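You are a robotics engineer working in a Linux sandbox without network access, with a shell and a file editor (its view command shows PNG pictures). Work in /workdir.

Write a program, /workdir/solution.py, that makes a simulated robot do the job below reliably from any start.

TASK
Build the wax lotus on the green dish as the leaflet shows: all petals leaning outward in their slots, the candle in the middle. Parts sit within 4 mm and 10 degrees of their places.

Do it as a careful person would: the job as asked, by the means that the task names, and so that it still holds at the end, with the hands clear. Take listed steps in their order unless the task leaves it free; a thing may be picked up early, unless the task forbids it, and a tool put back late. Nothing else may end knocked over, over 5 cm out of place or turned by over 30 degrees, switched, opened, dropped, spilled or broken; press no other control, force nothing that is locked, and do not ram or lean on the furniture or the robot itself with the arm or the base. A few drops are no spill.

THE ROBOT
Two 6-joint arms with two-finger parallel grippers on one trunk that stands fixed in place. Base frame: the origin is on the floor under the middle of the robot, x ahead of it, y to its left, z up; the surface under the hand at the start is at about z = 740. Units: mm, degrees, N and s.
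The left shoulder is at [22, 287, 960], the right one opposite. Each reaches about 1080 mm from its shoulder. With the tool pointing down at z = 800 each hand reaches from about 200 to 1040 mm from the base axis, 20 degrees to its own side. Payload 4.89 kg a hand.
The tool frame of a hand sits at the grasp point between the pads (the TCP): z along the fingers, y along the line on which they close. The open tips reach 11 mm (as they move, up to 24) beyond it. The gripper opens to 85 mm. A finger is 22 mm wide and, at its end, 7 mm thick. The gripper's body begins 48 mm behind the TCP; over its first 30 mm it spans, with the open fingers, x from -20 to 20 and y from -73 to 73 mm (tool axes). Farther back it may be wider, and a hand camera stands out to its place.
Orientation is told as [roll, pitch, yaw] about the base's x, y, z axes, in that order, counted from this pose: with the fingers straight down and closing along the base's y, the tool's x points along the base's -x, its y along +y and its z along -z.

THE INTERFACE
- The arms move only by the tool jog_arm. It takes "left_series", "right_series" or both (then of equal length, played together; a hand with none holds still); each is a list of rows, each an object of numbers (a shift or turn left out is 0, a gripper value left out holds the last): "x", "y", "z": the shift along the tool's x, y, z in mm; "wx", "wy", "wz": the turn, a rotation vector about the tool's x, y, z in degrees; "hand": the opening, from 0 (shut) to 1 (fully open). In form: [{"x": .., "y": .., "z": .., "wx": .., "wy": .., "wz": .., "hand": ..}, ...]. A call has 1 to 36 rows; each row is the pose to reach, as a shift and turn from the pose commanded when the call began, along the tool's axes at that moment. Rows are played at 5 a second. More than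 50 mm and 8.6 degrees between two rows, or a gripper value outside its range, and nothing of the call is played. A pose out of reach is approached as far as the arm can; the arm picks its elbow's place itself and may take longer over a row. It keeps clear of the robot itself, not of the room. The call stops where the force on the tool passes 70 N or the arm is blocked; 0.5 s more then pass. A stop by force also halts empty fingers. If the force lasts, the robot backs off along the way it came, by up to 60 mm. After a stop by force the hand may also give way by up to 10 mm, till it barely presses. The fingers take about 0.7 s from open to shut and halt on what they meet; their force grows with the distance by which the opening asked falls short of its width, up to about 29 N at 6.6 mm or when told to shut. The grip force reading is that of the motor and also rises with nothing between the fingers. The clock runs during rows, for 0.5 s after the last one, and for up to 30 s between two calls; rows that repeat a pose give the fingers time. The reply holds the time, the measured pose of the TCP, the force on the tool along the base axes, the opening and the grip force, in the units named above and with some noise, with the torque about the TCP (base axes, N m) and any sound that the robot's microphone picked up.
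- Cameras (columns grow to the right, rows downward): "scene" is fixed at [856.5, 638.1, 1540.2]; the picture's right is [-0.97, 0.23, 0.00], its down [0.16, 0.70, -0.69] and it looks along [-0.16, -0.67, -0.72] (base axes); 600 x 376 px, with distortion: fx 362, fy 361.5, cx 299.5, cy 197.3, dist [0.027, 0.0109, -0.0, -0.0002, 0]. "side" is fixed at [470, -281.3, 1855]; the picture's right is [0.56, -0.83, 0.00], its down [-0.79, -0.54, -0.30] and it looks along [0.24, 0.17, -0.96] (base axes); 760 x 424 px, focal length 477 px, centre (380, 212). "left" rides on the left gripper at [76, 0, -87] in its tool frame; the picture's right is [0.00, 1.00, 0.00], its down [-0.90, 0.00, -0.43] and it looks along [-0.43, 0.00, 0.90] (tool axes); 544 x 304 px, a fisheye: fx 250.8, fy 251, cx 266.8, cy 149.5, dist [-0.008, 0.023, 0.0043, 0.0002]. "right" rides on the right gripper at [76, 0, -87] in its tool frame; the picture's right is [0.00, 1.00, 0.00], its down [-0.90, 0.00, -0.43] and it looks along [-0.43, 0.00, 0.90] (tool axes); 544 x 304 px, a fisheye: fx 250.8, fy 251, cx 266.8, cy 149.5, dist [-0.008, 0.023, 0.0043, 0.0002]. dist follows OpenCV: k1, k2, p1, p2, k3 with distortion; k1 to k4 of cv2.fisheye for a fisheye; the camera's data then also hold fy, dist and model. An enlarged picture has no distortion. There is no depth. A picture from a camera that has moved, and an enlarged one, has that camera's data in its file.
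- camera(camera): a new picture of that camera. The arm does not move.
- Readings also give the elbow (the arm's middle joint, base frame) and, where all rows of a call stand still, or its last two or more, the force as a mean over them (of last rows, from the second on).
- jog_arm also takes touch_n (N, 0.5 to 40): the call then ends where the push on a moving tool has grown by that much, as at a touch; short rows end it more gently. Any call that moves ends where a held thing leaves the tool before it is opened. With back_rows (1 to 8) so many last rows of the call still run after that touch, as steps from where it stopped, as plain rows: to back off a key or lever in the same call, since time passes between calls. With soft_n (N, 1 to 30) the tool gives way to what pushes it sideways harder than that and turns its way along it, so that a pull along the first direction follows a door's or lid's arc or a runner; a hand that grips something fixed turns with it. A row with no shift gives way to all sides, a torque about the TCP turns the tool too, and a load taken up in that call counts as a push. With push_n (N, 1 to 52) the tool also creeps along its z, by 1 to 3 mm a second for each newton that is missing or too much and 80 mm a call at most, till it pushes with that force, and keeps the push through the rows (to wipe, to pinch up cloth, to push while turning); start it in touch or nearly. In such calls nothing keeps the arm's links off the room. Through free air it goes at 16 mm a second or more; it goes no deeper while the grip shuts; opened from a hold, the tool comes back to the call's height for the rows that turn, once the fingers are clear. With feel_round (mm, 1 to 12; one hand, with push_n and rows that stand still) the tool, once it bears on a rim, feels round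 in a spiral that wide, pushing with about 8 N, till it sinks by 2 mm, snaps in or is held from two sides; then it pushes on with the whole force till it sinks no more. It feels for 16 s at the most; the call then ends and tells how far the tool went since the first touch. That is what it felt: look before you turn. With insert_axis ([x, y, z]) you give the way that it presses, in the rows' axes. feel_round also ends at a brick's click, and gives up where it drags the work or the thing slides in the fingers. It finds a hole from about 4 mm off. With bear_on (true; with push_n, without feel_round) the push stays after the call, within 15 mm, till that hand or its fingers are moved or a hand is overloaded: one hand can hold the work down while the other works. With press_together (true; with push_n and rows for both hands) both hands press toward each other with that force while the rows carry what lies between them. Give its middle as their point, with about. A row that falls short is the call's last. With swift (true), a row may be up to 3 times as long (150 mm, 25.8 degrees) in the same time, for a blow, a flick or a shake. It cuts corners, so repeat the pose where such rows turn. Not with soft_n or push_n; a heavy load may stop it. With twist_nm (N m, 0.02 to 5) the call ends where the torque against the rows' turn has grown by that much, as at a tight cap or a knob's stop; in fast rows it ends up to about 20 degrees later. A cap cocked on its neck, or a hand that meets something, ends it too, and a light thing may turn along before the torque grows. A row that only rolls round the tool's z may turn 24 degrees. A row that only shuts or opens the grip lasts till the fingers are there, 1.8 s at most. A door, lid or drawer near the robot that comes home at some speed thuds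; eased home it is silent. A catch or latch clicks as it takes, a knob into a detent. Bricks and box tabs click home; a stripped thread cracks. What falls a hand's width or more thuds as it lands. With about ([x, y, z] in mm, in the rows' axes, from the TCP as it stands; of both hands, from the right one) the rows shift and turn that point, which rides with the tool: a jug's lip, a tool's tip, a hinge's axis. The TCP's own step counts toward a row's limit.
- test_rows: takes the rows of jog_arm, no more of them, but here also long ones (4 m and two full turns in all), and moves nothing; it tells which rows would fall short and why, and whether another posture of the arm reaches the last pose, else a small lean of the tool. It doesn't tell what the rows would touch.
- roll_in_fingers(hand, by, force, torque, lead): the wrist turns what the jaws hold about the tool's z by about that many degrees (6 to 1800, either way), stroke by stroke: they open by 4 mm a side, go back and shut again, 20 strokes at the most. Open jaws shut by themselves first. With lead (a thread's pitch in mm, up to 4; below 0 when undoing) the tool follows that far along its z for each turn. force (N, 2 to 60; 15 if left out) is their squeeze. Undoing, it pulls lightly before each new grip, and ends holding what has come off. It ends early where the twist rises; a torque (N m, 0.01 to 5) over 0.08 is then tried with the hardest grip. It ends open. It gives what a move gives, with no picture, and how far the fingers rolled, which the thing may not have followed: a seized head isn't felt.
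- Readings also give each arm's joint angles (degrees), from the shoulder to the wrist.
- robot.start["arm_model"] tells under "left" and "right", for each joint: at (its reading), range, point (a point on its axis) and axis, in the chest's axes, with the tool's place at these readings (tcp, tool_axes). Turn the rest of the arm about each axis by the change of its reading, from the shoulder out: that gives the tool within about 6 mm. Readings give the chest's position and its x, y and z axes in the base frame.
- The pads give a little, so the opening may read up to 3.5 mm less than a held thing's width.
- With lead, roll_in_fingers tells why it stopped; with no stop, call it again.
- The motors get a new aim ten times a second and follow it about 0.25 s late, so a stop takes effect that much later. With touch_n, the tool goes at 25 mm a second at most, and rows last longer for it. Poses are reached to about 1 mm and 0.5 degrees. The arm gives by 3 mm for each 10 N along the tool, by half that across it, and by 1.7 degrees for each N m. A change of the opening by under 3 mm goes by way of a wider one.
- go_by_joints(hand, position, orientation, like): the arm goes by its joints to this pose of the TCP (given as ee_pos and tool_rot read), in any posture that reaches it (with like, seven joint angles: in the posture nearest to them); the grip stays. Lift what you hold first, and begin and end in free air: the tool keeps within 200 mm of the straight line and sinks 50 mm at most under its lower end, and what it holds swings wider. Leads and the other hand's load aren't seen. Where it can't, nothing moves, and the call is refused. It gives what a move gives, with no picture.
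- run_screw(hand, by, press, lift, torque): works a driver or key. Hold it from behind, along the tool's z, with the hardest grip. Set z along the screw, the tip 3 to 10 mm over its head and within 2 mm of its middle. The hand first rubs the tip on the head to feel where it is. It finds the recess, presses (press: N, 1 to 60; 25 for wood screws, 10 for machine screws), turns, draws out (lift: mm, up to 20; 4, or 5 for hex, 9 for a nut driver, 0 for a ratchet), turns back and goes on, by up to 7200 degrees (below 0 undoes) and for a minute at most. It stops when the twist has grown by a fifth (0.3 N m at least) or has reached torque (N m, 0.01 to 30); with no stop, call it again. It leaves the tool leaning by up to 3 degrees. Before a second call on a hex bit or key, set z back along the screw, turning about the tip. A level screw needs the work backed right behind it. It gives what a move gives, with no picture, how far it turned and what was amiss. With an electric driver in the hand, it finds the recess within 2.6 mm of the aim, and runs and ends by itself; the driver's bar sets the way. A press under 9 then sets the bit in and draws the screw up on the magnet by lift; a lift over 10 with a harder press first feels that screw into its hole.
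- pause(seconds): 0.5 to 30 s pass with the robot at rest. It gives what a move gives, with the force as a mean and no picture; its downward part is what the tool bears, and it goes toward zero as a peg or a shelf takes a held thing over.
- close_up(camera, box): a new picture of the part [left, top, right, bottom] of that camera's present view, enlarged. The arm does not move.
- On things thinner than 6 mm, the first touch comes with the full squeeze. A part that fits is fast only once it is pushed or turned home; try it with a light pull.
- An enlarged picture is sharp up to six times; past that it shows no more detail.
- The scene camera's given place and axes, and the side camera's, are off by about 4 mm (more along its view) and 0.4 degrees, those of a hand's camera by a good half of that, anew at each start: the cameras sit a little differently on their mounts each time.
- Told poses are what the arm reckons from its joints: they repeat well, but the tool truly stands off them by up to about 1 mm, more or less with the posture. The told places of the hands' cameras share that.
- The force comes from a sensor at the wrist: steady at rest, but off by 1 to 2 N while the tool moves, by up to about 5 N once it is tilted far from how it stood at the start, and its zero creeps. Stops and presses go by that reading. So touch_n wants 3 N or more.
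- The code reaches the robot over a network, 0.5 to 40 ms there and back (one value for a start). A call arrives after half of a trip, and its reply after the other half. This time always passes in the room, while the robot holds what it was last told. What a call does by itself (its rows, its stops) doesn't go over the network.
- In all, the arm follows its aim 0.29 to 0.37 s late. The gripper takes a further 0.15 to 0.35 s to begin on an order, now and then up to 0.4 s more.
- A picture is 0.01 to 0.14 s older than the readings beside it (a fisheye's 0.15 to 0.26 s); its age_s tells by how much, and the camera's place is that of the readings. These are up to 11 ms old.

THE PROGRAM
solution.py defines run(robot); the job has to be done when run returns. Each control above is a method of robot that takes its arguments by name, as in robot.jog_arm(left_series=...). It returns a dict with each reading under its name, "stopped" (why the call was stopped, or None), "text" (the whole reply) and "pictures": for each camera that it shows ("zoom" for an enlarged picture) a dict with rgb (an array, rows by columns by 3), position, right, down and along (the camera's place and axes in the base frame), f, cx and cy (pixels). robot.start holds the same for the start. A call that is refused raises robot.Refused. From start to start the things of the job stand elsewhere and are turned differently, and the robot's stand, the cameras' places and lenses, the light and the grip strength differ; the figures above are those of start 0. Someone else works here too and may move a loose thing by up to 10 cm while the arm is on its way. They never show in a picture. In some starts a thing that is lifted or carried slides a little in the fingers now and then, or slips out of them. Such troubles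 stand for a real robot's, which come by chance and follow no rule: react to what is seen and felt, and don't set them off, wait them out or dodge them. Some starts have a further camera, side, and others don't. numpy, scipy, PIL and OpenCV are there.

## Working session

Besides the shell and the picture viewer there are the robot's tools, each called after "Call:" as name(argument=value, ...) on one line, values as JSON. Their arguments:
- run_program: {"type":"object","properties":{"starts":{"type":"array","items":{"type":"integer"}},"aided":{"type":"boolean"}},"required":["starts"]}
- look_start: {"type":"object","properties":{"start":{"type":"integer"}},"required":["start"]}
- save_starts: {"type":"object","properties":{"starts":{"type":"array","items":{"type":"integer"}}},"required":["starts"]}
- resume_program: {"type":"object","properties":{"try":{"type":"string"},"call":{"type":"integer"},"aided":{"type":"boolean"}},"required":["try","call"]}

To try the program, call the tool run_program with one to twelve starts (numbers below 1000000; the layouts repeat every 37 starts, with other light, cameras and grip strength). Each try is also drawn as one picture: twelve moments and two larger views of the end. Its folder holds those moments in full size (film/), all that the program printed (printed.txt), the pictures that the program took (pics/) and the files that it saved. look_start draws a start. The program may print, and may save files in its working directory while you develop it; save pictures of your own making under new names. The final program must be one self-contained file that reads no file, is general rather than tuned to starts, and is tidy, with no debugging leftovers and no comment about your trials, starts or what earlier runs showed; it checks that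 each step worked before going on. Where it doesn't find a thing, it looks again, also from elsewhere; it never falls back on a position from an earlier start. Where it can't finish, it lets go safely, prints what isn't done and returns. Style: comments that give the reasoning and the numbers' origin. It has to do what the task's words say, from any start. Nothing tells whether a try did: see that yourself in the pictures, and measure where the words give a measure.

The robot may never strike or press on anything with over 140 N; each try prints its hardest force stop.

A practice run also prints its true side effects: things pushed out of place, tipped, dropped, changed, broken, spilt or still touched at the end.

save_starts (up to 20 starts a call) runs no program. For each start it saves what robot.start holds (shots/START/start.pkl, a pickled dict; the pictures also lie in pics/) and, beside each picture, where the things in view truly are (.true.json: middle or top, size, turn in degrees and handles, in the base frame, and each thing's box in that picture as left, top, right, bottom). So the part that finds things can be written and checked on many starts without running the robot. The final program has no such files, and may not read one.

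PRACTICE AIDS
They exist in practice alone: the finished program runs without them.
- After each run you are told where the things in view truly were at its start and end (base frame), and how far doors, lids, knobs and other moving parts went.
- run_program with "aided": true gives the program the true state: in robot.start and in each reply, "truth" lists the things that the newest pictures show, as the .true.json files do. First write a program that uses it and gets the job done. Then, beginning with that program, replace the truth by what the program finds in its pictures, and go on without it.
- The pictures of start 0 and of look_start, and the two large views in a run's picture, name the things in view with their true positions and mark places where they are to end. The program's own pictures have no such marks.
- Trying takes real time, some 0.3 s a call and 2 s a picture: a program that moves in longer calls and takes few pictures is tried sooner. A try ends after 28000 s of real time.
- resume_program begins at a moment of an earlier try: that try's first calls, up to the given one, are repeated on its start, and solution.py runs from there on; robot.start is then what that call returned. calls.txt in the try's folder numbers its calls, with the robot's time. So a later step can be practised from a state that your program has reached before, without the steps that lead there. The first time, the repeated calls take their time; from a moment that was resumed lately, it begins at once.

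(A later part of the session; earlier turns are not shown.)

```bash
cd /workdir; for s in 1 3; do echo == $s; grep -v -E 'held|dish| aim ' runs/015_start$s/log.txt | cut -c18-220 | grep -v '^ ' | head -70; done
```

```text
== 1
calibrated right [750.7 -45.1 740.1] -0.04 [ 2.8  1.4 -1.3] [0.3 0.  0.2] 465.25
calibrated left [750.2 -45.  740.2] 0.03 [ 0.4  0.1 -1.5] [-0.  -0.2 -0.2] 452.50
## found {'red': 8, 'pink': 6, 'white': 5, 'candle': 1}
found white q 0.94 views [22, 23] moved [ 0.5  2.4 -0.7] [ 2.1 -0.5 -0.6] up [ 0.1 -9.8  2.2] low -2.53
settled 0.92 [ 0.  -9.8  1.8] -0.69
pick white [857.1  27.  744.3] left edges cost 3.97 tilt 0.50 theta 80.00
closed edges 0.37 31.60 32.00 [ 0.5 -0.3  0.7]
meeting 1.45 tip 10.47
closed tip 0.57 5.60 5.00 [ 2.8 -2.7  2.9]
slot 0 0.10
TRIAL white A (0, 0, 0) d0 11.05 [-0.2  0.4  0.7] -> [ -0.    0.2 -11. ] [-0.2  0.4  0.7] dt 4.80 w 5.20 
TRIAL white A (1.3, 0, 0) d0 10.94 [-0.4  0.1  0.6] -> [  0.3   0.3 -10.9] [-0.4  0.1  0.6] dt 4.70 w 5.20 
TRIAL white A (0, 1.1, 0) d0 3.28 [ 0.  -0.2  0.2] -> [ -0.5   1.5 -11.1] [ 5.2 -2.8  6.4] dt 21.50 w 5.60 t: 186.5
TRIAL white A (-1.3, 0, 0) d0 10.63 [ 1.1 -0.2  2.1] -> [ -0.4   0.1 -10.6] [ 1.1 -0.2  2.1] dt 4.50 w 5.20 
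TRIAL white A (0, -1.1, 0) d0 10.28 [-0.3  0.2  1.3] -> [ -0.2  -0.8 -10.3] [-0.3  0.2  1.3] dt 4.70 w 5.20 
py", line 1976, in run
nted(robot))
^^^^^^^^^^^^
py", line 1921, in run


py", line 1907, in build


py", line 1818, in build_in
and, index, mouth)
^^^^^^^^^^^^^^^^^^
py", line 2018, in _exp_set_in
rror('done')


== 3
calibrated right [750.6 -45.  740.5] -0.04 [ 0.6 -0.7  3.5] [-0.   0.1  0.2] 467.50
calibrated left [750.7 -46.5 740.6] 0.02 [0.4 0.2 4. ] [0.  0.  0.1] 453.50
## found {'red': 8, 'pink': 6, 'white': 5, 'candle': 1}
found white q 0.93 views [22, 23] moved [ 0.3  1.7 -0.4] [ 0.2 -0.1 -0.5] up [ 0.1 -9.8  1.9] low -1.82
settled 0.92 [ 0.  -9.8  1.8] -1.09
pick white [636.  -88.5 744.3] right collar cost 4.67 tilt 0.50 theta 80.00
closed collar 0.29 15.20 15.00 [-0.2 -0.3  0.3]
meeting 0.65 tip 10.47
closed tip -0.23 5.60 5.00 [-1.1 -0.2 -1. ]
slot 0 0.08
TRIAL white A (0, 0, 0) d0 11.11 [-0.1 -0.4  1.6] -> [ -0.   -0.  -11.1] [-0.1 -0.4  1.6] dt 5.00 w 5.60 
TRIAL white A (1.3, 0, 0) d0 2.58 [-1.   0.3  0.7] -> [  0.7   1.1 -11.9] [-7.  -1.4  9.2] dt 22.00 w 5.60 t: 195.6
TRIAL white A (0, 1.1, 0) d0 11.57 [ 0.  -1.5  0.4] -> [  0.1   0.5 -11.6] [ 0.  -1.5  0.4] dt 4.70 w 5.60 
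TRIAL white A (-1.3, 0, 0) d0 11.49 [0.2 0.3 5.5] -> [ -0.9  -0.2 -11.5] [0.2 0.3 5.5] dt 5.00 w 5.60 
py", line 1976, in run
nted(robot))
^^^^^^^^^^^^
py", line 1921, in run


py", line 1907, in build


py", line 1818, in build_in
and, index, mouth)
^^^^^^^^^^^^^^^^^^
py", line 2018, in _exp_set_in
rror('done')
```

```bash
cd /workdir; for s in 1 3 4 5 2; do echo == $s; grep -E 'TRIAL' runs/015_start$s/log.txt | sed 's/.*TRIAL//; s/t: [0-9.]*//; s/  */ /g' | cut -c1-170; done
```

```text
== 1
 white A (0, 0, 0) d0 11.05 [-0.2 0.4 0.7] -> [ -0. 0.2 -11. ] [-0.2 0.4 0.7] dt 4.80 w 5.20 
 white A (1.3, 0, 0) d0 10.94 [-0.4 0.1 0.6] -> [ 0.3 0.3 -10.9] [-0.4 0.1 0.6] dt 4.70 w 5.20 
 white A (0, 1.1, 0) d0 3.28 [ 0. -0.2 0.2] -> [ -0.5 1.5 -11.1] [ 5.2 -2.8 6.4] dt 21.50 w 5.60 
 white A (-1.3, 0, 0) d0 10.63 [ 1.1 -0.2 2.1] -> [ -0.4 0.1 -10.6] [ 1.1 -0.2 2.1] dt 4.50 w 5.20 
 white A (0, -1.1, 0) d0 10.28 [-0.3 0.2 1.3] -> [ -0.2 -0.8 -10.3] [-0.3 0.2 1.3] dt 4.70 w 5.20 
 white A (1, 1, 0) d0 10.31 [ 0.1 -0.9 0.4] -> [ 0.6 0.9 -10.3] [ 0.1 -0.9 0.4] dt 4.60 w 5.20 
 white A (0, 0, 5) d0 1.90 [ 0.1 -0.3 1. ] -> [ 1.2 -0.8 -9.9] [-0.2 0.1 1.1] dt 10.10 w 5.20 
 white A (-1, -1, -3) d0 10.07 [-0.5 1.1 0.3] -> [ -0. -0. -10.1] [-0.5 1.1 0.3] dt 4.50 w 5.20 
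 white A (3, 0, 0) d0 -1.26 [ 0.2 -0. 0.4] -> [ -1.2 0.5 -10. ] [ 0.4 -0.8 1.2] dt 9.70 w 5.20 
 white A (0, 2.4, 0) d0 -1.27 [ 0.8 -0.3 0.5] -> [ 0.2 0.5 -10.5] [ 0.2 -0.7 0.3] dt 10.70 w 5.20 
 white B (0, 0, 0) d0 9.70 [ 0.8 -1.1 1. ] -> [-0.1 -0. -9.7] [ 0.8 -1.1 1. ] dt 4.60 w 5.20 
 white B (1.3, 0, 0) d0 9.87 [-0.9 0.6 1. ] -> [ 0.6 -0.1 -9.9] [-0.9 0.6 1. ] dt 4.70 w 5.20 
 white B (0, 1.1, 0) d0 9.39 [-0.4 -0.1 1.1] -> [ 0.6 1. -9.6] [ 0.3 -0.2 4.9] dt 9.40 w 5.20 
 white B (-1.3, 0, 0) d0 1.65 [-0.1 -0.3 0.1] -> [-0.5 0.4 -9.8] [1.8 0.9 4. ] dt 8.60 w 5.20 
 white B (0, -1.1, 0) d0 9.26 [ 0.1 -0.2 1.5] -> [ 0.1 0.1 -9.6] [ 1.1 -1. 6. ] dt 9.40 w 5.20 
 white B (1, 1, 0) d0 9.32 [-0.4 -0.5 0.7] -> [ 0.7 1.2 -9.5] [-0. -0.2 3.8] dt 9.40 w 5.20 
 white B (0, 0, 5) d0 0.97 [-0.8 -0.6 0.5] -> [-0.1 0.3 -1.2] [-0.1 -0.4 4.4] dt 8.50 w 5.20 
 white B (-1, -1, -3) d0 1.78 [ 1.3 -0.6 0.2] -> [-0.4 -0.4 -8.6] [ 0.3 -0.2 3.6] dt 8.20 w 5.20 
 white B (3, 0, 0) d0 9.08 [-0.1 0.7 1.8] -> [ 1.9 -0. -9. ] [-2.2 0.3 4.8] dt 9.20 w 5.20 
 white B (0, 2.4, 0) d0 -2.29 [-0.5 0.8 1. ] -> [0.3 2.7 2.3] [-0. -0.4 4.3] dt 8.00 w 5.20 
 white C (0, 0, 0) d0 9.08 [-0.6 -0.1 0.5] -> [-0.5 0.9 -9.1] [-0.6 -0.4 0.2] dt 24.50 w 5.20 9.1 9.0 9.1 9.1 9.2 9.0 9.0 9.1
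 white C (1.3, 0, 0) d0 8.93 [0.4 0.2 1.2] -> [ 0.7 0.8 -8.7] [ 0.7 -0. 0.6] dt 24.10 w 5.20 9.2 8.9 8.8 8.6 9.0 8.9 8.6 8.7
 white C (0, 1.1, 0) d0 8.60 [ 0.5 -0.5 1.7] -> [-0.1 0.9 -8.5] [-0.2 -0.7 0.6] dt 23.90 w 5.20 8.8 8.4 8.6 8.7 8.6 8.4 8.5 8.5
 white C (-1.3, 0, 0) d0 -0.07 [ 1.2 -0.3 1.2] -> [-1.3 0.8 -8.3] [0.5 0.2 0.8] dt 23.90 w 5.20 -0.9 0.7 8.4 8.4 8.4 8.1 8.3 8.3
 white C (0, -1.1, 0) d0 8.26 [-0.2 -0.3 0.8] -> [-0.2 -0.7 -8.2] [-0.3 -0.7 -0.6] dt 23.70 w 5.20 8.0 8.3 8.2 7.9 8.3 8.0 7.9 8.2
 white C (1, 1, 0) d0 8.19 [0.2 0.1 1.1] -> [ 0.8 1.2 -8.3] [ 0.8 -1.8 0.9] dt 23.50 w 5.20 8.3 8.3 8.3 8.2 8.4 8.1 8.3 8.3
 white C (0, 0, 5) d0 0.35 [ 0.1 -0.2 1. ] -> [-0.5 -0. 0.4] [ 0.8 0.4 -0.1] dt 22.40 w 5.20 0.2 0.4 0.2 0.5 0.3 0.4 0.1 -0.4
 white C (-1, -1, -3) d0 0.17 [ 0.1 -0.2 0.4] -> [-1.2 0.3 -8. ] [0.1 0.3 0.6] dt 25.30 w 5.20 1.3 8.0 8.0 8.2 8.3 7.8 7.9 8.0
 white C (3, 0, 0) d0 8.18 [-0.7 -0.3 -0.1] -> [ 2.6 1. -8.4] [ 0.6 -0.5 0.3] dt 23.90 w 5.20 8.2 8.2 8.3 8.1 8.2 8.2 8.1 8.4
 white C (0, 2.4, 0) d0 -2.90 [-0.2 -0.2 0.7] -> [-0.6 2.9 -8.6] [-0.6 -0.5 0.9] dt 23.10 w 5.20 -2.7 0.3 8.7 8.5 8.6 8.3 8.3 8.6
 white D (0, 0, 0) d0 1.21 [ 0. -0.2 -0.2] -> [-0.5 1.1 -8.6] [-0. 0.1 -0.3] dt 25.60 w 5.20 8.8 8.4 8.8 8.5 8.6 8.5 8.6 8.6
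 white D (1.3, 0, 0) d0 -2.87 [ 0.1 -0.3 1. ] -> [ 0.5 1.5 -8.6] [ 0.8 -0.8 1.2] dt 24.90 w 5.20 -2.8 -1.2 -3.0 8.4 8.6 8.1 8.2 8.6
 white D (0, 1.1, 0) d0 8.50 [0.6 0.5 3.3] -> [-0.4 1. -8.6] [ 0.2 -0.7 0.4] dt 26.70 w 5.20 8.7 8.2 8.7 8.5 9.0 8.4 8.7 8.6
 white D (-1.3, 0, 0) d0 8.45 [ 0.9 -0. 1.3] -> [-1.7 0.8 -8.4] [0.6 0.2 0.3] dt 26.00 w 5.20 8.2 8.3 8.4 8.2 8.4 8.4 8.3 8.4
 white D (0, -1.1, 0) d0 7.84 [1.9 0.8 0.7] -> [-0.6 -0.1 -7.7] [1.1 1.7 0.7] dt 25.60 w 5.20 8.1 7.8 7.6 7.6 7.9 7.6 7.6 7.7
 white D (1, 1, 0) d0 7.41 [0.2 0.1 1.2] -> [ 0.7 1.3 -7.8] [ 0.6 -0.4 1.2] dt 25.70 w 5.20 7.6 7.7 7.7 7.7 7.9 7.4 7.4 7.8
 white D (0, 0, 5) d0 0.15 [-1.7 0.2 3.1] -> [-0.6 0.4 0.2] [ 2.1 -0.9 1.7] dt 23.80 w 5.20 0.1 0.0 0.0 -0.0 0.3 0.2 0.1 -0.2
 white D (-1, -1, -3) d0 7.27 [ 0.1 -0. 1.2] -> [-1. 0. -7.3] [0.9 0.6 0. ] dt 25.90 w 5.20 7.5 6.9 7.2 7.1 7.5 7.0 7.0 7.3
 white D (3, 0, 0) d0 -1.95 [1. 0.6 2.8] -> [2.2 1.5 2. ] [0.1 0.5 1.1] dt 22.70 w 5.20 -1.9 -2.2 -2.0 -2.5 -2.0 -2.4 -2.3 -2.0
 white D (0, 2.4, 0) d0 9.84 [-2.8 -1.5 5.9] -> [-1. 2.1 -9.8] [-2.8 -1.5 5.9] dt 6.60 w 5.20 
 white E (0, 0, 0) d0 8.35 [ 0.5 -0.1 1.6] -> [ 0.7 1.4 -8.9] [ 1.9 -0.1 17.2] dt 6.50 w 5.20 
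 white E (1.3, 0, 0) d0 8.65 [-0.9 0.6 0.7] -> [ 0.9 1. -9.2] [-0.2 1. 17. ] dt 6.40 w 5.20 
 white E (0, 1.1, 0) d0 9.26 [0.5 0.1 0.7] -> [ 0.4 1.8 -9.6] [ 1.7 0.7 14.8] dt 6.60 w 5.20 
 white E (-1.3, 0, 0) d0 8.87 [ 0.2 -0.6 1.2] -> [-0.3 1.7 -9.4] [ 3.8 -0.6 14.6] dt 6.30 w 5.20 
 white E (0, -1.1, 0) d0 0.93 [-0.9 0.1 0.6] -> [ 0.2 -0.2 -9.3] [ 1.3 0.5 15.2] dt 6.60 w 5.20 
 white E (1, 1, 0) d0 8.47 [-0.9 0.8 0.8] -> [ 0.5 2.1 -8.8] [-0.7 2.3 16.6] dt 6.50 w 5.20 
 white E (0, 0, 5) d0 0.90 [0.4 0.1 0.7] -> [ 0. 1.3 -1.5] [1.1 0.5 1. ] dt 6.00 w 5.20 
 white E (-1, -1, -3) d0 -2.65 [0.1 0.7 1.1] -> [-1.1 -0.2 2.3] [0.7 0.9 1.9] dt 5.60 w 5.20 
 white E (3, 0, 0) d0 -1.92 [-0.3 -0.2 2. ] -> [2.6 1.6 1.8] [-0.4 -0.3 1.6] dt 5.70 w 5.20 
 white E (0, 2.4, 0) d0 8.82 [-0.2 0.6 1.1] -> [ 0. 2.8 -9.5] [ 1.1 -0.6 15.5] dt 6.30 w 5.20 
== 3
 white A (0, 0, 0) d0 11.11 [-0.1 -0.4 1.6] -> [ -0. -0. -11.1] [-0.1 -0.4 1.6] dt 5.00 w 5.60 
 white A (1.3, 0, 0) d0 2.58 [-1. 0.3 0.7] -> [ 0.7 1.1 -11.9] [-7. -1.4 9.2] dt 22.00 w 5.60 
 white A (0, 1.1, 0) d0 11.57 [ 0. -1.5 0.4] -> [ 0.1 0.5 -11.6] [ 0. -1.5 0.4] dt 4.70 w 5.60 
 white A (-1.3, 0, 0) d0 11.49 [0.2 0.3 5.5] -> [ -0.9 -0.2 -11.5] [0.2 0.3 5.5] dt 5.00 w 5.60 
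 white A (0, -1.1, 0) d0 11.19 [-0.3 -0. 0.3] -> [ -0.6 -0.9 -11.2] [-0.3 -0. 0.3] dt 5.00 w 5.60 
 white A (1, 1, 0) d0 11.42 [-0.4 -0.2 1.5] -> [ -0.1 0.6 -11.4] [-0.4 -0.2 1.5] dt 4.80 w 5.60 
 white A (0, 0, 5) d0 3.54 [-0.5 -0.2 1.1] -> [ 1.3 -0.7 -11.9] [0. 0. 1.4] dt 16.30 w 5.60 
 white A (-1, -1, -3) d0 11.62 [1.1 0.7 1.2] -> [ -1.1 -1.2 -11.6] [1.1 0.7 1.2] dt 4.80 w 5.60 
 white A (3, 0, 0) d0 0.07 [-0.5 0.1 1.1] -> [ 1.7 0.7 -1.8] [-1.8 0.1 9.1] dt 21.00 w 5.60 
 white A (0, 2.4, 0) d0 0.02 [ 0.6 -0.4 0.5] -> [-2.7 2.9 -0.3] [ 1.9 -0.9 7.3] dt 20.80 w 5.60 
 white B (0, 0, 0) d0 0.47 [0.1 0.1 1.5] -> [-0.1 0.7 -9.2] [-0.2 -1.9 2.4] dt 8.60 w 5.60 
 white B (1.3, 0, 0) d0 0.04 [-0.2 0.3 1.4] -> [ 0.9 0.7 -2.9] [-1.6 -1. 4.2] dt 8.60 w 5.60 
 white B (0, 1.1, 0) d0 -0.16 [0.3 0.5 1.3] -> [0.1 2.3 0.2] [0.6 0. 4.3] dt 8.60 w 5.60 
 white B (-1.3, 0, 0) d0 -0.90 [-0.3 -0.7 1. ] -> [-1.1 2.1 0.9] [-0.1 -0.5 4.8] dt 8.60 w 5.60 
 white B (0, -1.1, 0) d0 10.30 [-0.6 -0.5 0.1] -> [ 0.5 0.8 -10.3] [-0.6 -0.5 0.1] dt 4.80 w 5.60 
 white B (1, 1, 0) d0 -1.30 [ 0.3 -0.2 1.6] -> [1.8 3.1 1.3] [ 0.3 -0.6 4.2] dt 8.50 w 5.60 
 white B (0, 0, 5) d0 -1.59 [ 1.1 -0.2 0.9] -> [1.3 2.9 1.4] [1. 0.7 3.8] dt 8.50 w 5.60 
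 white B (-1, -1, -3) d0 9.84 [ 0.3 -0.1 2. ] -> [ 0.5 1. -9.8] [ 0.3 -0.1 2. ] dt 4.60 w 5.60 
 white B (3, 0, 0) d0 -1.61 [ 0.2 -0.5 1.2] -> [3.6 2.7 1.6] [ 1. -0.1 4.5] dt 8.40 w 5.60 
 white B (0, 2.4, 0) d0 -1.59 [-0. 0.2 0.9] -> [0.9 4.8 1.5] [-0.4 0.3 4.2] dt 8.40 w 5.60 
 white C (0, 0, 0) d0 -1.61 [0.5 0.8 0.9] -> [0.7 3.6 1.6] [ 1.1 -0.1 1.6] dt 23.50 w 5.60 -1.5 -1.6 -1.4 -1.7 -1.7 -1.4 -1.7 -1.6
 white C (1.3, 0, 0) d0 -1.61 [0.8 0.5 1.5] -> [ 1.6 1.4 -10. ] [-0.1 0.1 1.9] dt 19.60 w 5.60 -1.6 1.6 -0.6 -1.4 -1.5 10.0
 white C (0, 1.1, 0) d0 -1.96 [-0.4 -0.2 1.2] -> [ 0.2 2.5 -1.8] [ 0.5 -2. 0.1] dt 24.10 w 5.60 -2.5 -1.9 -2.3 -2.0 -2.0 -1.9 1.0 1.8
 white C (-1.3, 0, 0) d0 2.10 [ 1.2 -2.5 0.1] -> [-1.1 1.3 -8.8] [-0.8 -0.9 1. ] dt 25.50 w 5.60 2.0 8.8 8.9 9.0 8.9 9.0 8.9 8.8
 white C (0, -1.1, 0) d0 9.48 [-0.9 0.8 1.1] -> [ 0.8 -0.4 -9.5] [-0.9 0.8 1.1] dt 4.80 w 5.60 
 white C (1, 1, 0) d0 -1.95 [1. 0.3 1.9] -> [2.1 4.8 2. ] [0.7 0.6 2. ] dt 23.10 w 5.60 -2.0 -1.8 -1.9 -2.1 -2.1 -1.9 -2.1 -2.0
 white C (0, 0, 5) d0 -1.98 [ 0.9 -0.4 -0.4] -> [ 1.2 2.7 -1. ] [-0.4 -1.8 -0.1] dt 23.80 w 5.60 -2.2 -2.1 -1.9 -1.9 -2.1 1.2 0.8 1.0
 white C (-1, -1, -3) d0 -1.57 [-0.3 0.4 -0.1] -> [ 0.6 0.6 -9.6] [-0.6 -0.4 0.6] dt 12.40 w 5.60 -2.0 9.2 9.6
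 white C (3, 0, 0) d0 -2.16 [-0. 0.6 1.4] -> [3.5 3.6 2.3] [-0.8 0.4 1.2] dt 23.60 w 5.60 -2.1 -2.3 -2.2 -2.3 -2.2 -2.2 -2.1 -2.3
 white C (0, 2.4, 0) d0 -2.31 [-0.3 -0. 1.7] -> [ 1.8 8.8 -14.7] [-0.4 3.1 1.6] dt 7.40 w 5.60 14.7
 white D (0, 0, 0) d0 -2.10 [0.1 0.4 0.1] -> [1.1 5.1 1.9] [0.1 0.5 0.5] dt 23.70 w 5.60 -2.1 -2.1 -2.1 -1.9 -1.9 -1.5 -1.7 -1.9
 white D (1.3, 0, 0) d0 -1.06 [-0.7 0.2 0.2] -> [ 2.3 3.9 -9.1] [ 0.1 -0.6 1.5] dt 25.60 w 5.60 0.5 8.8 9.0 9.0 9.1 8.9 8.7 9.1
 white D (0, 1.1, 0) d0 9.06 [ 1.7 -1.5 7.5] -> [-0.1 1.6 -9.4] [ 1.3 -1.1 1. ] dt 16.70 w 5.60 9.2 9.1 9.2 9.4
 white D (-1.3, 0, 0) d0 8.85 [2.2 0. 3.2] -> [-1. 1.7 -9. ] [ 1.2 -1.2 1.1] dt 28.00 w 5.60 9.0 8.9 9.1 9.1 8.9 9.2 8.8 9.0
 white D (0, -1.1, 0) d0 -0.64 [-0.4 1. 2.5] -> [ 0.9 1.6 -8.9] [-0.1 -0.7 1. ] dt 26.60 w 5.60 1.4 9.0 9.0 8.9 9.0 8.9 8.9 8.9
 white D (1, 1, 0) d0 -0.16 [-0. 0.5 0.3] -> [2.4 5.3 2.5] [0.4 0.3 1.4] dt 23.90 w 5.60 0.6 0.7 -0.8 -2.1 -2.5 -2.3 -2.3 -2.5
 white D (0, 0, 5) d0 -1.35 [1.6 1.2 2.1] -> [0.7 5.5 2.6] [0.3 1.2 1. ] dt 23.70 w 5.60 -0.4 0.7 -0.3 -0.3 -1.1 -2.6 -2.5 -2.6
 white D (-1, -1, -3) d0 -1.82 [2.2 1. 3.2] -> [-0.2 2.1 -8.8] [ 0.2 -1. 0.8] dt 25.50 w 5.60 0.4 8.7 8.8 8.4 8.7 8.7 8.8 8.8
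 white D (3, 0, 0) d0 -1.09 [-0.1 2.4 2.8] -> [ 4.2 3.7 -8.1] [ 0. -0.6 1.1] dt 24.70 w 5.60 0.4 1.1 -1.5 8.0 7.9 8.0 7.9 8.1
 white D (0, 2.4, 0) d0 0.14 [ 0. -0.2 -0.5] -> [ 1.4 5.1 -7.4] [-1.1 -2.2 0.9] dt 25.70 w 5.60 7.6 7.3 7.6 7.6 7.4 7.3 7.4 7.4
 white E (0, 0, 0) d0 0.12 [ 0.1 -0.3 0.8] -> [ 2. 2.8 -8.7] [ 1.4 1.9 16.7] dt 7.10 w 5.60 
 white E (1.3, 0, 0) d0 8.04 [-1.4 0.3 1.6] -> [ 3.2 5.6 -8.7] [-0.4 0.1 16. ] dt 6.80 w 5.60 
 white E (0, 1.1, 0) d0 8.00 [ 0.6 -0.2 0.6] -> [ 2.3 5.9 -8.4] [ 3.1 0.3 15.6] dt 6.90 w 5.60 
 white E (-1.3, 0, 0) d0 -0.74 [ 1.1 -0.3 0.6] -> [ 1.3 4.3 -8.3] [ 3.4 1.8 15.1] dt 7.10 w 5.60 
 white E (0, -1.1, 0) d0 7.81 [-0.5 0.8 1.6] -> [ 2.3 4.9 -8.2] [-0.2 0.9 16.4] dt 6.80 w 5.60 
 white E (1, 1, 0) d0 -4.26 [0.2 0.3 1.2] -> [ 2.6 5.2 -7.5] [-0.5 0.5 2.3] dt 7.10 w 5.60 
 white E (0, 0, 5) d0 0.77 [ 0.2 -0.3 0.9] -> [ 2.1 4.8 -8.7] [ 1.4 2.3 16.2] dt 7.20 w 5.60 
 white E (-1, -1, -3) d0 0.20 [-0.4 0.2 0.1] -> [ 0.4 4.1 -8.3] [0.2 1.3 2.7] dt 7.20 w 5.60 
 white E (3, 0, 0) d0 0.31 [-1.1 0.7 1.6] -> [ 4.7 5.3 -9.2] [-3.1 1.3 15.3] dt 7.00 w 5.60 
 white E (0, 2.4, 0) d0 9.60 [ 0.1 -0. 1.1] -> [ 2.4 6.6 -9.6] [ 0.1 -0. 1.1] dt 4.60 w 5.60 
== 4
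 pink E (0, 0, 0) d0 10.58 [-0.2 -0.4 0.1] -> [ -0. -0.1 -10.6] [-0.2 -0.4 0.1] dt 4.60 w 43.70 
 pink E (1.3, 0, 0) d0 3.04 [ 0.2 -0.5 -0.9] -> [ 0.8 2. -11.6] [-2.9 1.6 12.3] dt 6.50 w 43.70 
 pink E (0, 1.1, 0) d0 10.56 [-0.1 0.3 0.3] -> [ 0. 0.9 -10.6] [-0.1 0.3 0.3] dt 4.60 w 43.70 
 pink E (-1.3, 0, 0) d0 10.75 [-0. 1.4 0.2] -> [ -0. 0.4 -10.7] [-0. 1.4 0.2] dt 4.60 w 43.70 
 pink E (0, -1.1, 0) d0 2.43 [0.2 0.7 0.6] -> [ 0.3 1. -11.3] [ 0.6 1.4 13.2] dt 6.50 w 43.70 
 pink E (1, 1, 0) d0 2.49 [-1.2 -0. 1.3] -> [ 0.5 2.3 -11.7] [-2.5 2.5 13.1] dt 6.40 w 43.70 
 pink E (0, 0, 5) d0 2.74 [0.3 1.9 1.1] -> [ 0.3 2. -3.4] [-0.4 2.1 1.9] dt 6.10 w 43.70 
 pink E (-1, -1, -3) d0 4.82 [ 0.2 -0.2 -2. ] -> [ -0.1 0. -10.9] [ 0.9 3.2 13.4] dt 6.60 w 43.70 
 pink E (3, 0, 0) d0 -0.15 [-0.7 0.8 0. ] -> [ 3.1 1. -0.9] [0. 0.4 1.6] dt 5.70 w 43.70 
 pink E (0, 2.4, 0) d0 -0.45 [-0.7 -1.3 0.5] -> [ 0.2 4.2 -12.3] [-1. 1.1 9.8] dt 6.60 w 43.70 
 pink D (0, 0, 0) d0 10.96 [-0.8 0. 5. ] -> [ -0.1 0.1 -11. ] [-0.8 0. 5. ] dt 6.50 w 43.70 
 pink D (1.3, 0, 0) d0 10.95 [-4. -0.5 3.7] -> [ 0.6 0.3 -11. ] [-4. -0.5 3.7] dt 6.50 w 43.70 
 pink D (0, 1.1, 0) d0 11.25 [-1.7 -0.1 4.3] -> [ 0.2 1.5 -11.2] [-1.7 -0.1 4.3] dt 6.50 w 43.70 
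 pink D (-1.3, 0, 0) d0 11.17 [1.5 0.1 3.8] -> [ -0.4 0.3 -11.2] [1.5 0.1 3.8] dt 6.50 w 43.70 
 pink D (0, -1.1, 0) d0 10.69 [-2.7 1.1 5.1] -> [ -0.2 -1.2 -10.7] [-2.7 1.1 5.1] dt 6.50 w 43.70 
 pink D (1, 1, 0) d0 11.22 [-3.6 -1.2 2.9] -> [ 0.5 0.7 -11.2] [-3.6 -1.2 2.9] dt 6.50 w 43.70 
 pink D (0, 0, 5) d0 3.01 [ 2.4 -1.2 3.2] -> [-0.6 1.2 -2.8] [0. 0.7 0.3] dt 23.60 w 43.70 3.0 2.2 2.5 2.5 2.7 2.7 2.3 2.8
 pink D (-1, -1, -3) d0 10.52 [-0.5 2.4 5.8] -> [ -0.2 -0.7 -10.5] [-0.5 2.4 5.8] dt 6.50 w 43.70 
 pink D (3, 0, 0) d0 -0.45 [-0.1 0.3 0.3] -> [ 1.4 2.2 -2.9] [-0.8 0.9 0.3] dt 23.70 w 43.70 1.5 -0.3 0.1 2.8 1.4 0.1 0.1 2.9
 pink D (0, 2.4, 0) d0 11.70 [-1.4 -0.3 3.8] -> [ 0.2 2.5 -11.7] [-1.4 -0.3 3.8] dt 6.50 w 43.70 
 pink C (0, 0, 0) d0 10.67 [0.1 0.2 0.3] -> [ -0.1 0.2 -10.7] [0.1 0.2 0.3] dt 4.50 w 43.70 
 pink C (1.3, 0, 0) d0 2.62 [-1. -0.6 -0.7] -> [ 0.6 1.3 -11. ] [-1.8 0.3 0.9] dt 6.90 w 43.70 11.0
 pink C (0, 1.1, 0) d0 11.23 [-0.7 -0.6 0.5] -> [ 0.2 1.1 -11.2] [-0.7 -0.6 0.5] dt 4.60 w 43.70 
 pink C (-1.3, 0, 0) d0 1.60 [1.7 0.8 1.1] -> [ -0.2 1.9 -11.4] [1.5 0.6 0.1] dt 7.10 w 43.70 11.4
 pink C (0, -1.1, 0) d0 -0.31 [-0.6 -0.6 0.6] -> [ -0. 0.5 -10.8] [0.3 0.6 1.9] dt 6.80 w 43.70 10.8
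 pink C (1, 1, 0) d0 11.22 [-0.2 1.6 2.6] -> [ 0.8 1. -11.2] [-0.2 1.6 2.6] dt 4.60 w 43.70 
 pink C (0, 0, 5) d0 2.90 [-0.1 1.7 0.5] -> [-0.5 0.6 -2.7] [-0.2 3. 0.8] dt 22.80 w 43.70 2.8 2.4 2.8 2.8 2.8 2.4 2.7 2.7
 pink C (-1, -1, -3) d0 1.82 [ 0.5 0.7 -0.3] -> [ 0. -0.5 -10.1] [ 0.2 1.2 -3.4] dt 11.50 w 43.70 2.9 1.4 10.1
 pink C (3, 0, 0) d0 1.86 [-1.7 -1.1 0. ] -> [ 2.8 0.5 -1.3] [ 0.7 -1.3 0. ] dt 22.60 w 43.70 0.8 0.1 0.1 0.6 0.9 1.1 1.0 1.3
 pink C (0, 2.4, 0) d0 11.10 [0. 0.4 1.8] -> [ -0.5 1.6 -11.1] [0. 0.4 1.8] dt 4.70 w 43.70 
 pink B (0, 0, 0) d0 3.08 [-0.2 -0.4 0.7] -> [ -0.3 -0. -10.3] [ 0.2 -0.2 0.8] dt 8.50 w 43.70 
 pink B (1.3, 0, 0) d0 11.14 [-0.5 1.1 0.9] -> [ 0.6 0.5 -11.1] [-0.5 1.1 0.9] dt 4.50 w 43.70 
 pink B (0, 1.1, 0) d0 11.07 [-0.4 -0. 0.8] -> [ 0.1 0.7 -11.1] [-0.4 -0. 0.8] dt 4.70 w 43.70 
 pink B (-1.3, 0, 0) d0 11.52 [0.1 0.2 1.6] -> [ -0.3 0.9 -11.5] [0.1 0.2 1.6] dt 4.60 w 43.70 
 pink B (0, -1.1, 0) d0 1.00 [-1. 0.5 0.8] -> [-0. -1.5 -6.7] [ 0.4 -1.1 -1. ] dt 8.40 w 43.70 
 pink B (1, 1, 0) d0 11.20 [0. 1.5 2.2] -> [ 0.5 0.9 -11.2] [0. 1.5 2.2] dt 4.70 w 43.70 
 pink B (0, 0, 5) d0 2.90 [-0.4 0.7 1.2] -> [-0.3 0.4 -2.7] [-0.8 0.8 1.6] dt 8.60 w 43.70 
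 pink B (-1, -1, -3) d0 1.26 [-0.5 -0.2 -0.6] -> [-0.5 -0.8 -3.9] [2.6 1.4 1.4] dt 8.40 w 43.70 
 pink B (3, 0, 0) d0 1.46 [-0.4 2.2 0.3] -> [ 2. 0.5 -1.3] [-1.2 1. 1.8] dt 8.40 w 43.70 
 pink B (0, 2.4, 0) d0 11.70 [-0.3 0.7 1. ] -> [ 0.1 2.4 -11.7] [-0.3 0.7 1. ] dt 4.70 w 43.70 
 pink A (0, 0, 0) d0 10.77 [ 0.1 -0.5 0.3] -> [ 0.3 0.4 -10.8] [ 0.1 -0.5 0.3] dt 4.80 w 43.70 
 pink A (1.3, 0, 0) d0 11.18 [0.1 1.3 0.4] -> [ 0.5 0.8 -11.2] [0.1 1.3 0.4] dt 4.70 w 43.70 
 pink A (0, 1.1, 0) d0 11.13 [ 0.2 -0. 0.8] -> [ 0.3 1.4 -11.1] [ 0.2 -0. 0.8] dt 4.70 w 43.70 
 pink A (-1.3, 0, 0) d0 2.62 [-0.4 -0.1 0.2] -> [ -0.4 0. -11.1] [-0.5 -0.2 1.4] dt 14.10 w 43.70 
 pink A (0, -1.1, 0) d0 1.00 [ 0.6 -0.3 0.1] -> [ -0.9 -0.8 -10.8] [-0.4 1.8 1.5] dt 11.50 w 43.70 
 pink A (1, 1, 0) d0 10.97 [-0.5 -0.4 0.1] -> [ 0.6 1.5 -11. ] [-0.5 -0.4 0.1] dt 4.60 w 43.70 
 pink A (0, 0, 5) d0 2.50 [-0.6 0.5 0.9] -> [ 0.5 -0.7 -10.5] [-0.9 -0.1 1.4] dt 10.70 w 43.70 
 pink A (-1, -1, -3) d0 2.03 [ 0.7 -0.3 0.4] -> [ 1. -0.5 -11.1] [ 0.3 -0.6 2.8] dt 12.70 w 43.70 
 pink A (3, 0, 0) d0 -0.44 [-0.3 0.4 0.6] -> [-0. 3.8 -8.2] [-0.5 0.7 1.3] dt 11.40 w 43.70 
 pink A (0, 2.4, 0) d0 10.86 [-0.4 -0.8 1. ] -> [ -0.5 1.4 -10.9] [-0.4 -0.8 1. ] dt 5.00 w 43.70 
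== 5
 candle A (0, 0, 0) d0 17.71 [ 0.2 -0.1 1.2] -> [ 0.1 0. -17.7] [ 0.2 -0.1 1.2] dt 5.30 w 21.60 
 candle A (1.2, 0, 0) d0 0.86 [-0.4 -0.4 0.2] -> [ 0.5 0.4 -18.4] [-0.6 -3.5 9.3] dt 22.20 w 21.60 
 candle A (0, 1.2, 0) d0 18.11 [ 1.1 -0.9 1.7] -> [ -0.7 -0.1 -18.1] [ 1.1 -0.9 1.7] dt 5.20 w 21.60 
 candle A (-1.2, 0, 0) d0 18.02 [ 0.4 -0.2 1. ] -> [ -0.6 -0. -18. ] [ 0.4 -0.2 1. ] dt 5.40 w 21.60 
 candle A (0, -1.2, 0) d0 18.13 [-0.7 -0.4 1.4] -> [ -0.3 -0.7 -18.1] [-0.7 -0.4 1.4] dt 5.40 w 21.60 
 candle A (1.2, 1.2, 0) d0 3.79 [-0.1 0.1 -0.4] -> [ 0.3 -0.7 -19.1] [ 0.2 -0.8 8.3] dt 21.80 w 21.60 
 candle A (-2.5, 0, 0) d0 18.94 [ 0.3 -0.6 1.9] -> [ -1.9 -0.2 -18.9] [ 0.3 -0.6 1.9] dt 5.40 w 21.60 
 candle A (0, 2.5, 0) d0 1.80 [ 0.3 -0.9 1.5] -> [ 1. -0.2 -18.9] [0.6 0.1 2.3] dt 6.70 w 21.60 
 candle B (0, 0, 0) d0 18.74 [ 0.2 -0.2 1.8] -> [ 0.1 -0.1 -18.7] [ 0.2 -0.2 1.8] dt 5.60 w 21.60 
 candle B (1.2, 0, 0) d0 4.27 [-0.6 -0.5 -0.1] -> [ 1.3 0.6 -18.7] [-0.8 0.8 4.5] dt 8.60 w 21.60 
 candle B (0, 1.2, 0) d0 4.33 [-0.5 -1.5 0.9] -> [ 0.4 1. -15.6] [ 0.9 -1.2 1.2] dt 8.60 w 21.60 
 candle B (-1.2, 0, 0) d0 18.93 [-0.4 -0.6 1. ] -> [ -0.7 0.2 -18.9] [-0.4 -0.6 1. ] dt 5.30 w 21.60 
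 candle B (0, -1.2, 0) d0 18.87 [-0.9 -0. 1.5] -> [ -0.2 -0.6 -18.9] [-0.9 -0. 1.5] dt 5.30 w 21.60 
 candle B (1.2, 1.2, 0) d0 1.91 [-1. -1.1 1.1] -> [ 1.8 0.9 -14.1] [ 0.1 -1. -0.2] dt 8.50 w 21.60 
 candle B (-2.5, 0, 0) d0 19.18 [0.1 0.5 1.2] -> [ -1.2 -0.6 -19.2] [0.1 0.5 1.2] dt 5.30 w 21.60 
 candle B (0, 2.5, 0) d0 2.51 [-0.2 -0.4 0.4] -> [ 0.2 0.8 -13.2] [ 0.6 -1.8 0.9] dt 8.60 w 21.60 
 candle C (0, 0, 0) d0 18.58 [0.8 0.2 0.6] -> [ -0.4 0. -18.6] [0.8 0.2 0.6] dt 5.20 w 21.60 
 candle C (1.2, 0, 0) d0 18.62 [-0.3 0.1 1.9] -> [ -0.1 -0.5 -18.6] [-0.3 0.1 1.9] dt 5.40 w 21.60 
 candle C (0, 1.2, 0) d0 3.39 [-0.5 -0.6 -0.1] -> [ -0.3 0.2 -18.7] [ 0.8 -0.7 1.3] dt 7.80 w 21.60 18.7
 candle C (-1.2, 0, 0) d0 18.78 [ 0. -0.5 1.2] -> [ -0.8 -0.3 -18.8] [ 0. -0.5 1.2] dt 5.20 w 21.60 
 candle C (0, -1.2, 0) d0 18.74 [0.1 0. 1.1] -> [ -0.2 -0.7 -18.7] [0.1 0. 1.1] dt 5.30 w 21.60 
 candle C (1.2, 1.2, 0) d0 4.10 [-1.9 -0.6 0.9] -> [ 0.9 0.6 -18.6] [-1.9 -0. 4.8] dt 10.10 w 21.60 2.2 18.6
 candle C (-2.5, 0, 0) d0 18.66 [ 0.8 -0.6 0.9] -> [ -0.8 -0.2 -18.7] [ 0.8 -0.6 0.9] dt 5.40 w 21.60 
 candle C (0, 2.5, 0) d0 2.20 [ 0. -0.4 0.4] -> [ -0.3 0.4 -18.3] [ 0.2 -0.8 1.4] dt 9.90 w 21.60 0.5 18.3
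 candle E (0, 0, 0) d0 18.57 [-0.5 -0.1 1.8] -> [ 0.5 -0.4 -18.6] [-0.5 -0.1 1.8] dt 5.10 w 21.60 
 candle E (1.2, 0, 0) d0 18.34 [-0.6 0.5 2.1] -> [ 0.1 -0.7 -18.3] [-0.6 0.5 2.1] dt 5.30 w 21.60 
 candle E (0, 1.2, 0) d0 2.35 [-0.3 -0.1 0.9] -> [ 0.2 0.6 -18.5] [-3.4 -2.5 11.9] dt 7.60 w 21.60 
 candle E (-1.2, 0, 0) d0 18.66 [ 0. -0.6 2.1] -> [ -0.7 0.1 -18.7] [ 0. -0.6 2.1] dt 5.30 w 21.60 
 candle E (0, -1.2, 0) d0 18.55 [ 0. -0.3 1.6] -> [ -0.3 -0.5 -18.5] [ 0. -0.3 1.6] dt 5.20 w 21.60 
 candle E (1.2, 1.2, 0) d0 1.49 [-0.6 -0.6 0.7] -> [ 0.7 0.3 -18.3] [-3.1 -3.5 12.9] dt 7.70 w 21.60 
 candle E (-2.5, 0, 0) d0 4.70 [ 1.7 -0.7 0.2] -> [ -1. -0.1 -18.7] [ 2. -1.6 10.8] dt 7.30 w 21.60 
 candle E (0, 2.5, 0) d0 2.54 [-0.2 -1.1 0. ] -> [ 0.2 1. -18.4] [-2. -4.7 11.1] dt 7.50 w 21.60 
== 2
 red A (0, 0, 0) d0 12.46 [-0.2 1.6 4.7] -> [ 0.1 0.6 -12.5] [-0.2 1.6 4.7] dt 4.70 w 49.50 
 red A (1.3, 0, 0) d0 4.59 [-0.2 -0.7 -0.2] -> [ -0.9 4.7 -15.2] [1. 0.4 0.1] dt 13.90 w 49.50 
 red A (0, 1.1, 0) d0 12.58 [-0.4 -0.1 3.2] -> [ 0.2 1.4 -12.6] [-0.4 -0.1 3.2] dt 4.70 w 49.50 
 red A (-1.3, 0, 0) d0 4.12 [0.6 0. 0.1] -> [ -0.5 7.2 -17.2] [-0.1 -1. 2. ] dt 19.90 w 49.50 
 red A (0, -1.1, 0) d0 4.37 [ 0. 0.2 -0.6] -> [ -0.6 2.9 -13.5] [-1.1 2.5 -0.6] dt 12.70 w 49.50 
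 red A (1, 1, 0) d0 12.63 [-2. 0.8 2.1] -> [ 0.6 1.5 -12.6] [-2. 0.8 2.1] dt 4.70 w 49.50 
 red A (0, 0, 5) d0 4.19 [0.6 2.8 0.8] -> [ -0.4 1.3 -12.6] [-0.3 0.8 1.3] dt 8.60 w 49.50 
 red A (-1, -1, -3) d0 1.76 [0. 0.8 0.6] -> [ 0.4 12.3 -46. ] [-0.9 -1.1 13. ] dt 12.80 w 49.50 
 red A (0, 0, 0) d0 12.17 [0.1 0. 0.1] -> [ -0.3 1.2 -12.2] [0.1 0. 0.1] dt 4.80 w 49.50 
 red A (1.3, 0, 0) d0 2.93 [-0.8 -0.6 0.5] -> [ 0.5 3.8 -14.2] [-0.4 0.8 2. ] dt 8.20 w 49.50 
 red A (0, 1.1, 0) d0 12.43 [-0.3 0.7 2. ] -> [ 0.4 1.2 -12.4] [-0.3 0.7 2. ] dt 4.70 w 49.50 
 red A (-1.3, 0, 0) d0 4.24 [1. 0.3 1. ] -> [ -0.1 4.2 -13.9] [0.4 2.1 1.5] dt 6.40 w 49.50 
 red A (0, -1.1, 0) d0 1.47 [ 0.5 -0. 0.4] -> [ -0.9 5.2 -15.1] [-0.1 -0.1 1.3] dt 8.40 w 49.50 
 red A (1, 1, 0) d0 1.87 [0.2 0.4 0.7] -> [ 1.6 8.1 -16.1] [-1.9 -1.8 3. ] dt 14.90 w 49.50 
 red A (0, 0, 5) d0 3.06 [0. 0. 1.2] -> [ -0. 11. -16.5] [-1.5 0.2 1.3] dt 11.10 w 49.50 
 red A (-1, -1, -3) d0 0.07 [-0.7 -0.6 1.1] -> [-1.9 2.6 -9.3] [-0.6 -0.2 0.5] dt 8.30 w 49.50 
 red A (3, 0, 0) d0 -11.09 [-0.7 0.5 2.7] -> [ 5.2 -8.9 -4.5] [0.6 1.7 1.7] dt 8.50 w 49.50 
 red A (0, 2.4, 0) d0 -14.23 [0.3 0.7 3.8] -> [ 1.1 -6.4 -2.7] [-0.3 -0.5 2.5] dt 8.80 w 49.50 
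 red B (0, 0, 0) d0 -14.34 [ 1.2 -1.9 1. ] -> [ 1.2 -3.3 15. ] [0.1 0.8 1. ] dt 7.80 w 49.50 
```

```bash
cd /workdir; grep -E 'TRIAL|held|dish| aim ' runs/015_start3/log.txt | cut -c13-200 | sed 's/  */ /g' | sed -n '1,12p;36,64p;100,112p'
```

```text
 c57 held white q 0.75 views [24] moved [-0.4 0.9 0.2] [-1. 1.6 2. ] up [-0.4 -9.9 1.6] low 113.93
 c65 held white q 0.74 views [25, 26, 27] moved [ 0. -0.1 -0.2] [ 0.1 0.1 -0.1] up [-0.3 -5.7 8.2] low 138.61
 c72 held white q 0.63 views [28, 29] moved [-1.2 0. 0.4] [-0.6 0.2 0.2] up [-0.3 -5.8 8.1] low 139.06
 c77 dish [-0.2 0. -0.3] 417.00
 c77 held white q 0.54 views [30] moved [ 0.3 0.4 -0.1] [ 0.4 -0.2 0.1] up [ 0.1 0.1 10. ] low 65.64
 c77 aim [ 0.8 0.6 25. ] [ 0.6 -0.3 -0.2]
 c79 TRIAL white A (0, 0, 0) d0 11.11 [-0.1 -0.4 1.6] -> [ -0. -0. -11.1] [-0.1 -0.4 1.6] dt 5.00 w 5.60 
 c82 dish [-0. 0.1 -0.3] 419.00
 c82 held white q 0.54 views [31] moved [-0. 0.1 0. ] [0.1 0. 0.1] up [ 0. 0. 10.] low 65.97
 c82 aim [ 0.1 0. 25.3] [ 0.3 -0.1 -0.1]
 c85 TRIAL white A (1.3, 0, 0) d0 2.58 [-1. 0.3 0.7] -> [ 0.7 1.1 -11.9] [-7. -1.4 9.2] dt 22.00 w 5.60 t: 195.6
 c88 dish [ 0.8 -1.3 -0.4] 418.00
 c116 TRIAL white A (-1, -1, -3) d0 11.62 [1.1 0.7 1.2] -> [ -1.1 -1.2 -11.6] [1.1 0.7 1.2] dt 4.80 w 5.60 
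 c119 dish [ 0.8 -1.5 -0.3] 403.00
 c119 held white q 0.53 views [38] moved [-0.1 0.8 0. ] [0.7 0.1 0. ] up [ 0. 0.2 10. ] low 65.47
 c119 aim [-0.2 1.1 24.9] [ 1. -0.1 0.1]
 c122 TRIAL white A (3, 0, 0) d0 0.07 [-0.5 0.1 1.1] -> [ 1.7 0.7 -1.8] [-1.8 0.1 9.1] dt 21.00 w 5.60 t: 280.6
 c125 dish [ 1. -1.1 -0.8] 399.00
 c125 held white q 0.52 views [39] moved [ 3.8 -1. 1. ] [-1.1 -4.4 0.9] up [ 0.8 -0.2 10. ] low 66.04
 c125 aim [ 4.7 -1.3 26.3] [-0.8 -4.4 1. ]
 c128 TRIAL white A (0, 2.4, 0) d0 0.02 [ 0.6 -0.4 0.5] -> [-2.7 2.9 -0.3] [ 1.9 -0.9 7.3] dt 20.80 w 5.60 t: 304.5
 c131 dish [ 0.9 -1.1 -0.2] 422.00
 c131 held white q 0.51 views [40] moved [2.1 0.5 0.6] [ 0.2 -2.3 0.4] up [ 0.5 0.2 10. ] low 65.05
 c131 aim [ 2.4 2. 24.6] [ 1.4 -2.9 0.8]
 c134 TRIAL white B (0, 0, 0) d0 0.47 [0.1 0.1 1.5] -> [-0.1 0.7 -9.2] [-0.2 -1.9 2.4] dt 8.60 w 5.60 
 c137 dish [ 1. -1.4 -0.3] 427.00
 c137 held white q 0.52 views [41] moved [ 0.1 -0.1 0.2] [-0.2 -0. 0.1] up [ 0.2 0.4 10. ] low 64.70
 c137 aim [ 1.8 2.9 24.2] [ 2.6 -1.4 0.1]
 c140 TRIAL white B (1.3, 0, 0) d0 0.04 [-0.2 0.3 1.4] -> [ 0.9 0.7 -2.9] [-1.6 -1. 4.2] dt 8.60 w 5.60 
 c143 dish [ 0.9 -1.3 -0.2] 421.00
 c143 held white q 0.54 views [42] moved [-0.4 0.2 0.5] [0.2 0.1 0. ] up [ 0.2 0.5 10. ] low 65.62
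 c143 aim [ 1.2 3.4 25. ] [ 2.6 -1. 0.2]
 c146 TRIAL white B (0, 1.1, 0) d0 -0.16 [0.3 0.5 1.3] -> [0.1 2.3 0.2] [0.6 0. 4.3] dt 8.60 w 5.60 
 c149 dish [ 1. -1.1 -0.2] 419.00
 c149 held white q 0.55 views [43] moved [0.5 0.8 0.5] [ 0.5 -0.9 0.2] up [ 0.3 0.6 10. ] low 65.71
 c149 aim [ 1.9 3.9 25.2] [ 3.5 -2. 0.3]
 c152 TRIAL white B (-1.3, 0, 0) d0 -0.90 [-0.3 -0.7 1. ] -> [-1.1 2.1 0.9] [-0.1 -0.5 4.8] dt 8.60 w 5.60 
 c155 dish [ 0.8 -1.3 -0.2] 421.00
 c155 held white q 0.59 views [44] moved [0.2 0.2 0.2] [ 0.1 -0.2 0.1] up [ 0.3 0.7 10. ] low 65.48
 c155 aim [ 2.4 4. 24.9] [ 3.9 -1.8 0.3]
 c157 TRIAL white B (0, -1.1, 0) d0 10.30 [-0.6 -0.5 0.1] -> [ 0.5 0.8 -10.3] [-0.6 -0.5 0.1] dt 4.80 w 5.60 
 c266 TRIAL white C (-1.3, 0, 0) d0 2.10 [ 1.2 -2.5 0.1] -> [-1.1 1.3 -8.8] [-0.8 -0.9 1. ] dt 25.50 w 5.60 2.0 8.8 8.9 9.0 8.9 9.0 8.9 8.8
 c269 dish [ 1.7 -1.1 -0.3] 420.00
 c269 held white q 0.57 views [54] moved [ 0.9 -0.1 -0.6] [ 0.1 -0.2 0. ] up [ 0.2 0.6 10. ] low 64.25
 c269 aim [ 2.1 3.5 23.8] [ 3.2 -1.3 0.1]
 c271 TRIAL white C (0, -1.1, 0) d0 9.48 [-0.9 0.8 1.1] -> [ 0.8 -0.4 -9.5] [-0.9 0.8 1.1] dt 4.80 w 5.60 
 c274 dish [ 1.5 -1.2 -0.3] 418.00
 c274 held white q 0.51 views [55] moved [ 0.1 0.4 -0.1] [0.5 0.1 0. ] up [ 0.2 0.6 10. ] low 65.02
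 c274 aim [ 1.9 4.7 24.6] [ 3.5 -1.4 0.2]
 c292 TRIAL white C (1, 1, 0) d0 -1.95 [1. 0.3 1.9] -> [2.1 4.8 2. ] [0.7 0.6 2. ] dt 23.10 w 5.60 -2.0 -1.8 -1.9 -2.1 -2.1 -1.9 -2.1 -2.0
 c295 dish [ 1.5 -1.2 -0.3] 417.00
 c295 held white q 0.53 views [56] moved [-0. 0.6 0.1] [ 0.6 0.1 -0. ] up [ 0.2 0.8 10. ] low 65.13
 c295 aim [ 1.5 5.8 24.7] [ 4.4 -1.3 -0.3]
 c313 TRIAL white C (0, 0, 5) d0 -1.98 [ 0.9 -0.4 -0.4] -> [ 1.2 2.7 -1. ] [-0.4 -1.8 -0.1] dt 23.80 w 5.60 -2.2 -2.1 -1.9 -1.9 -2.1 1.2 0.8 1.0
```

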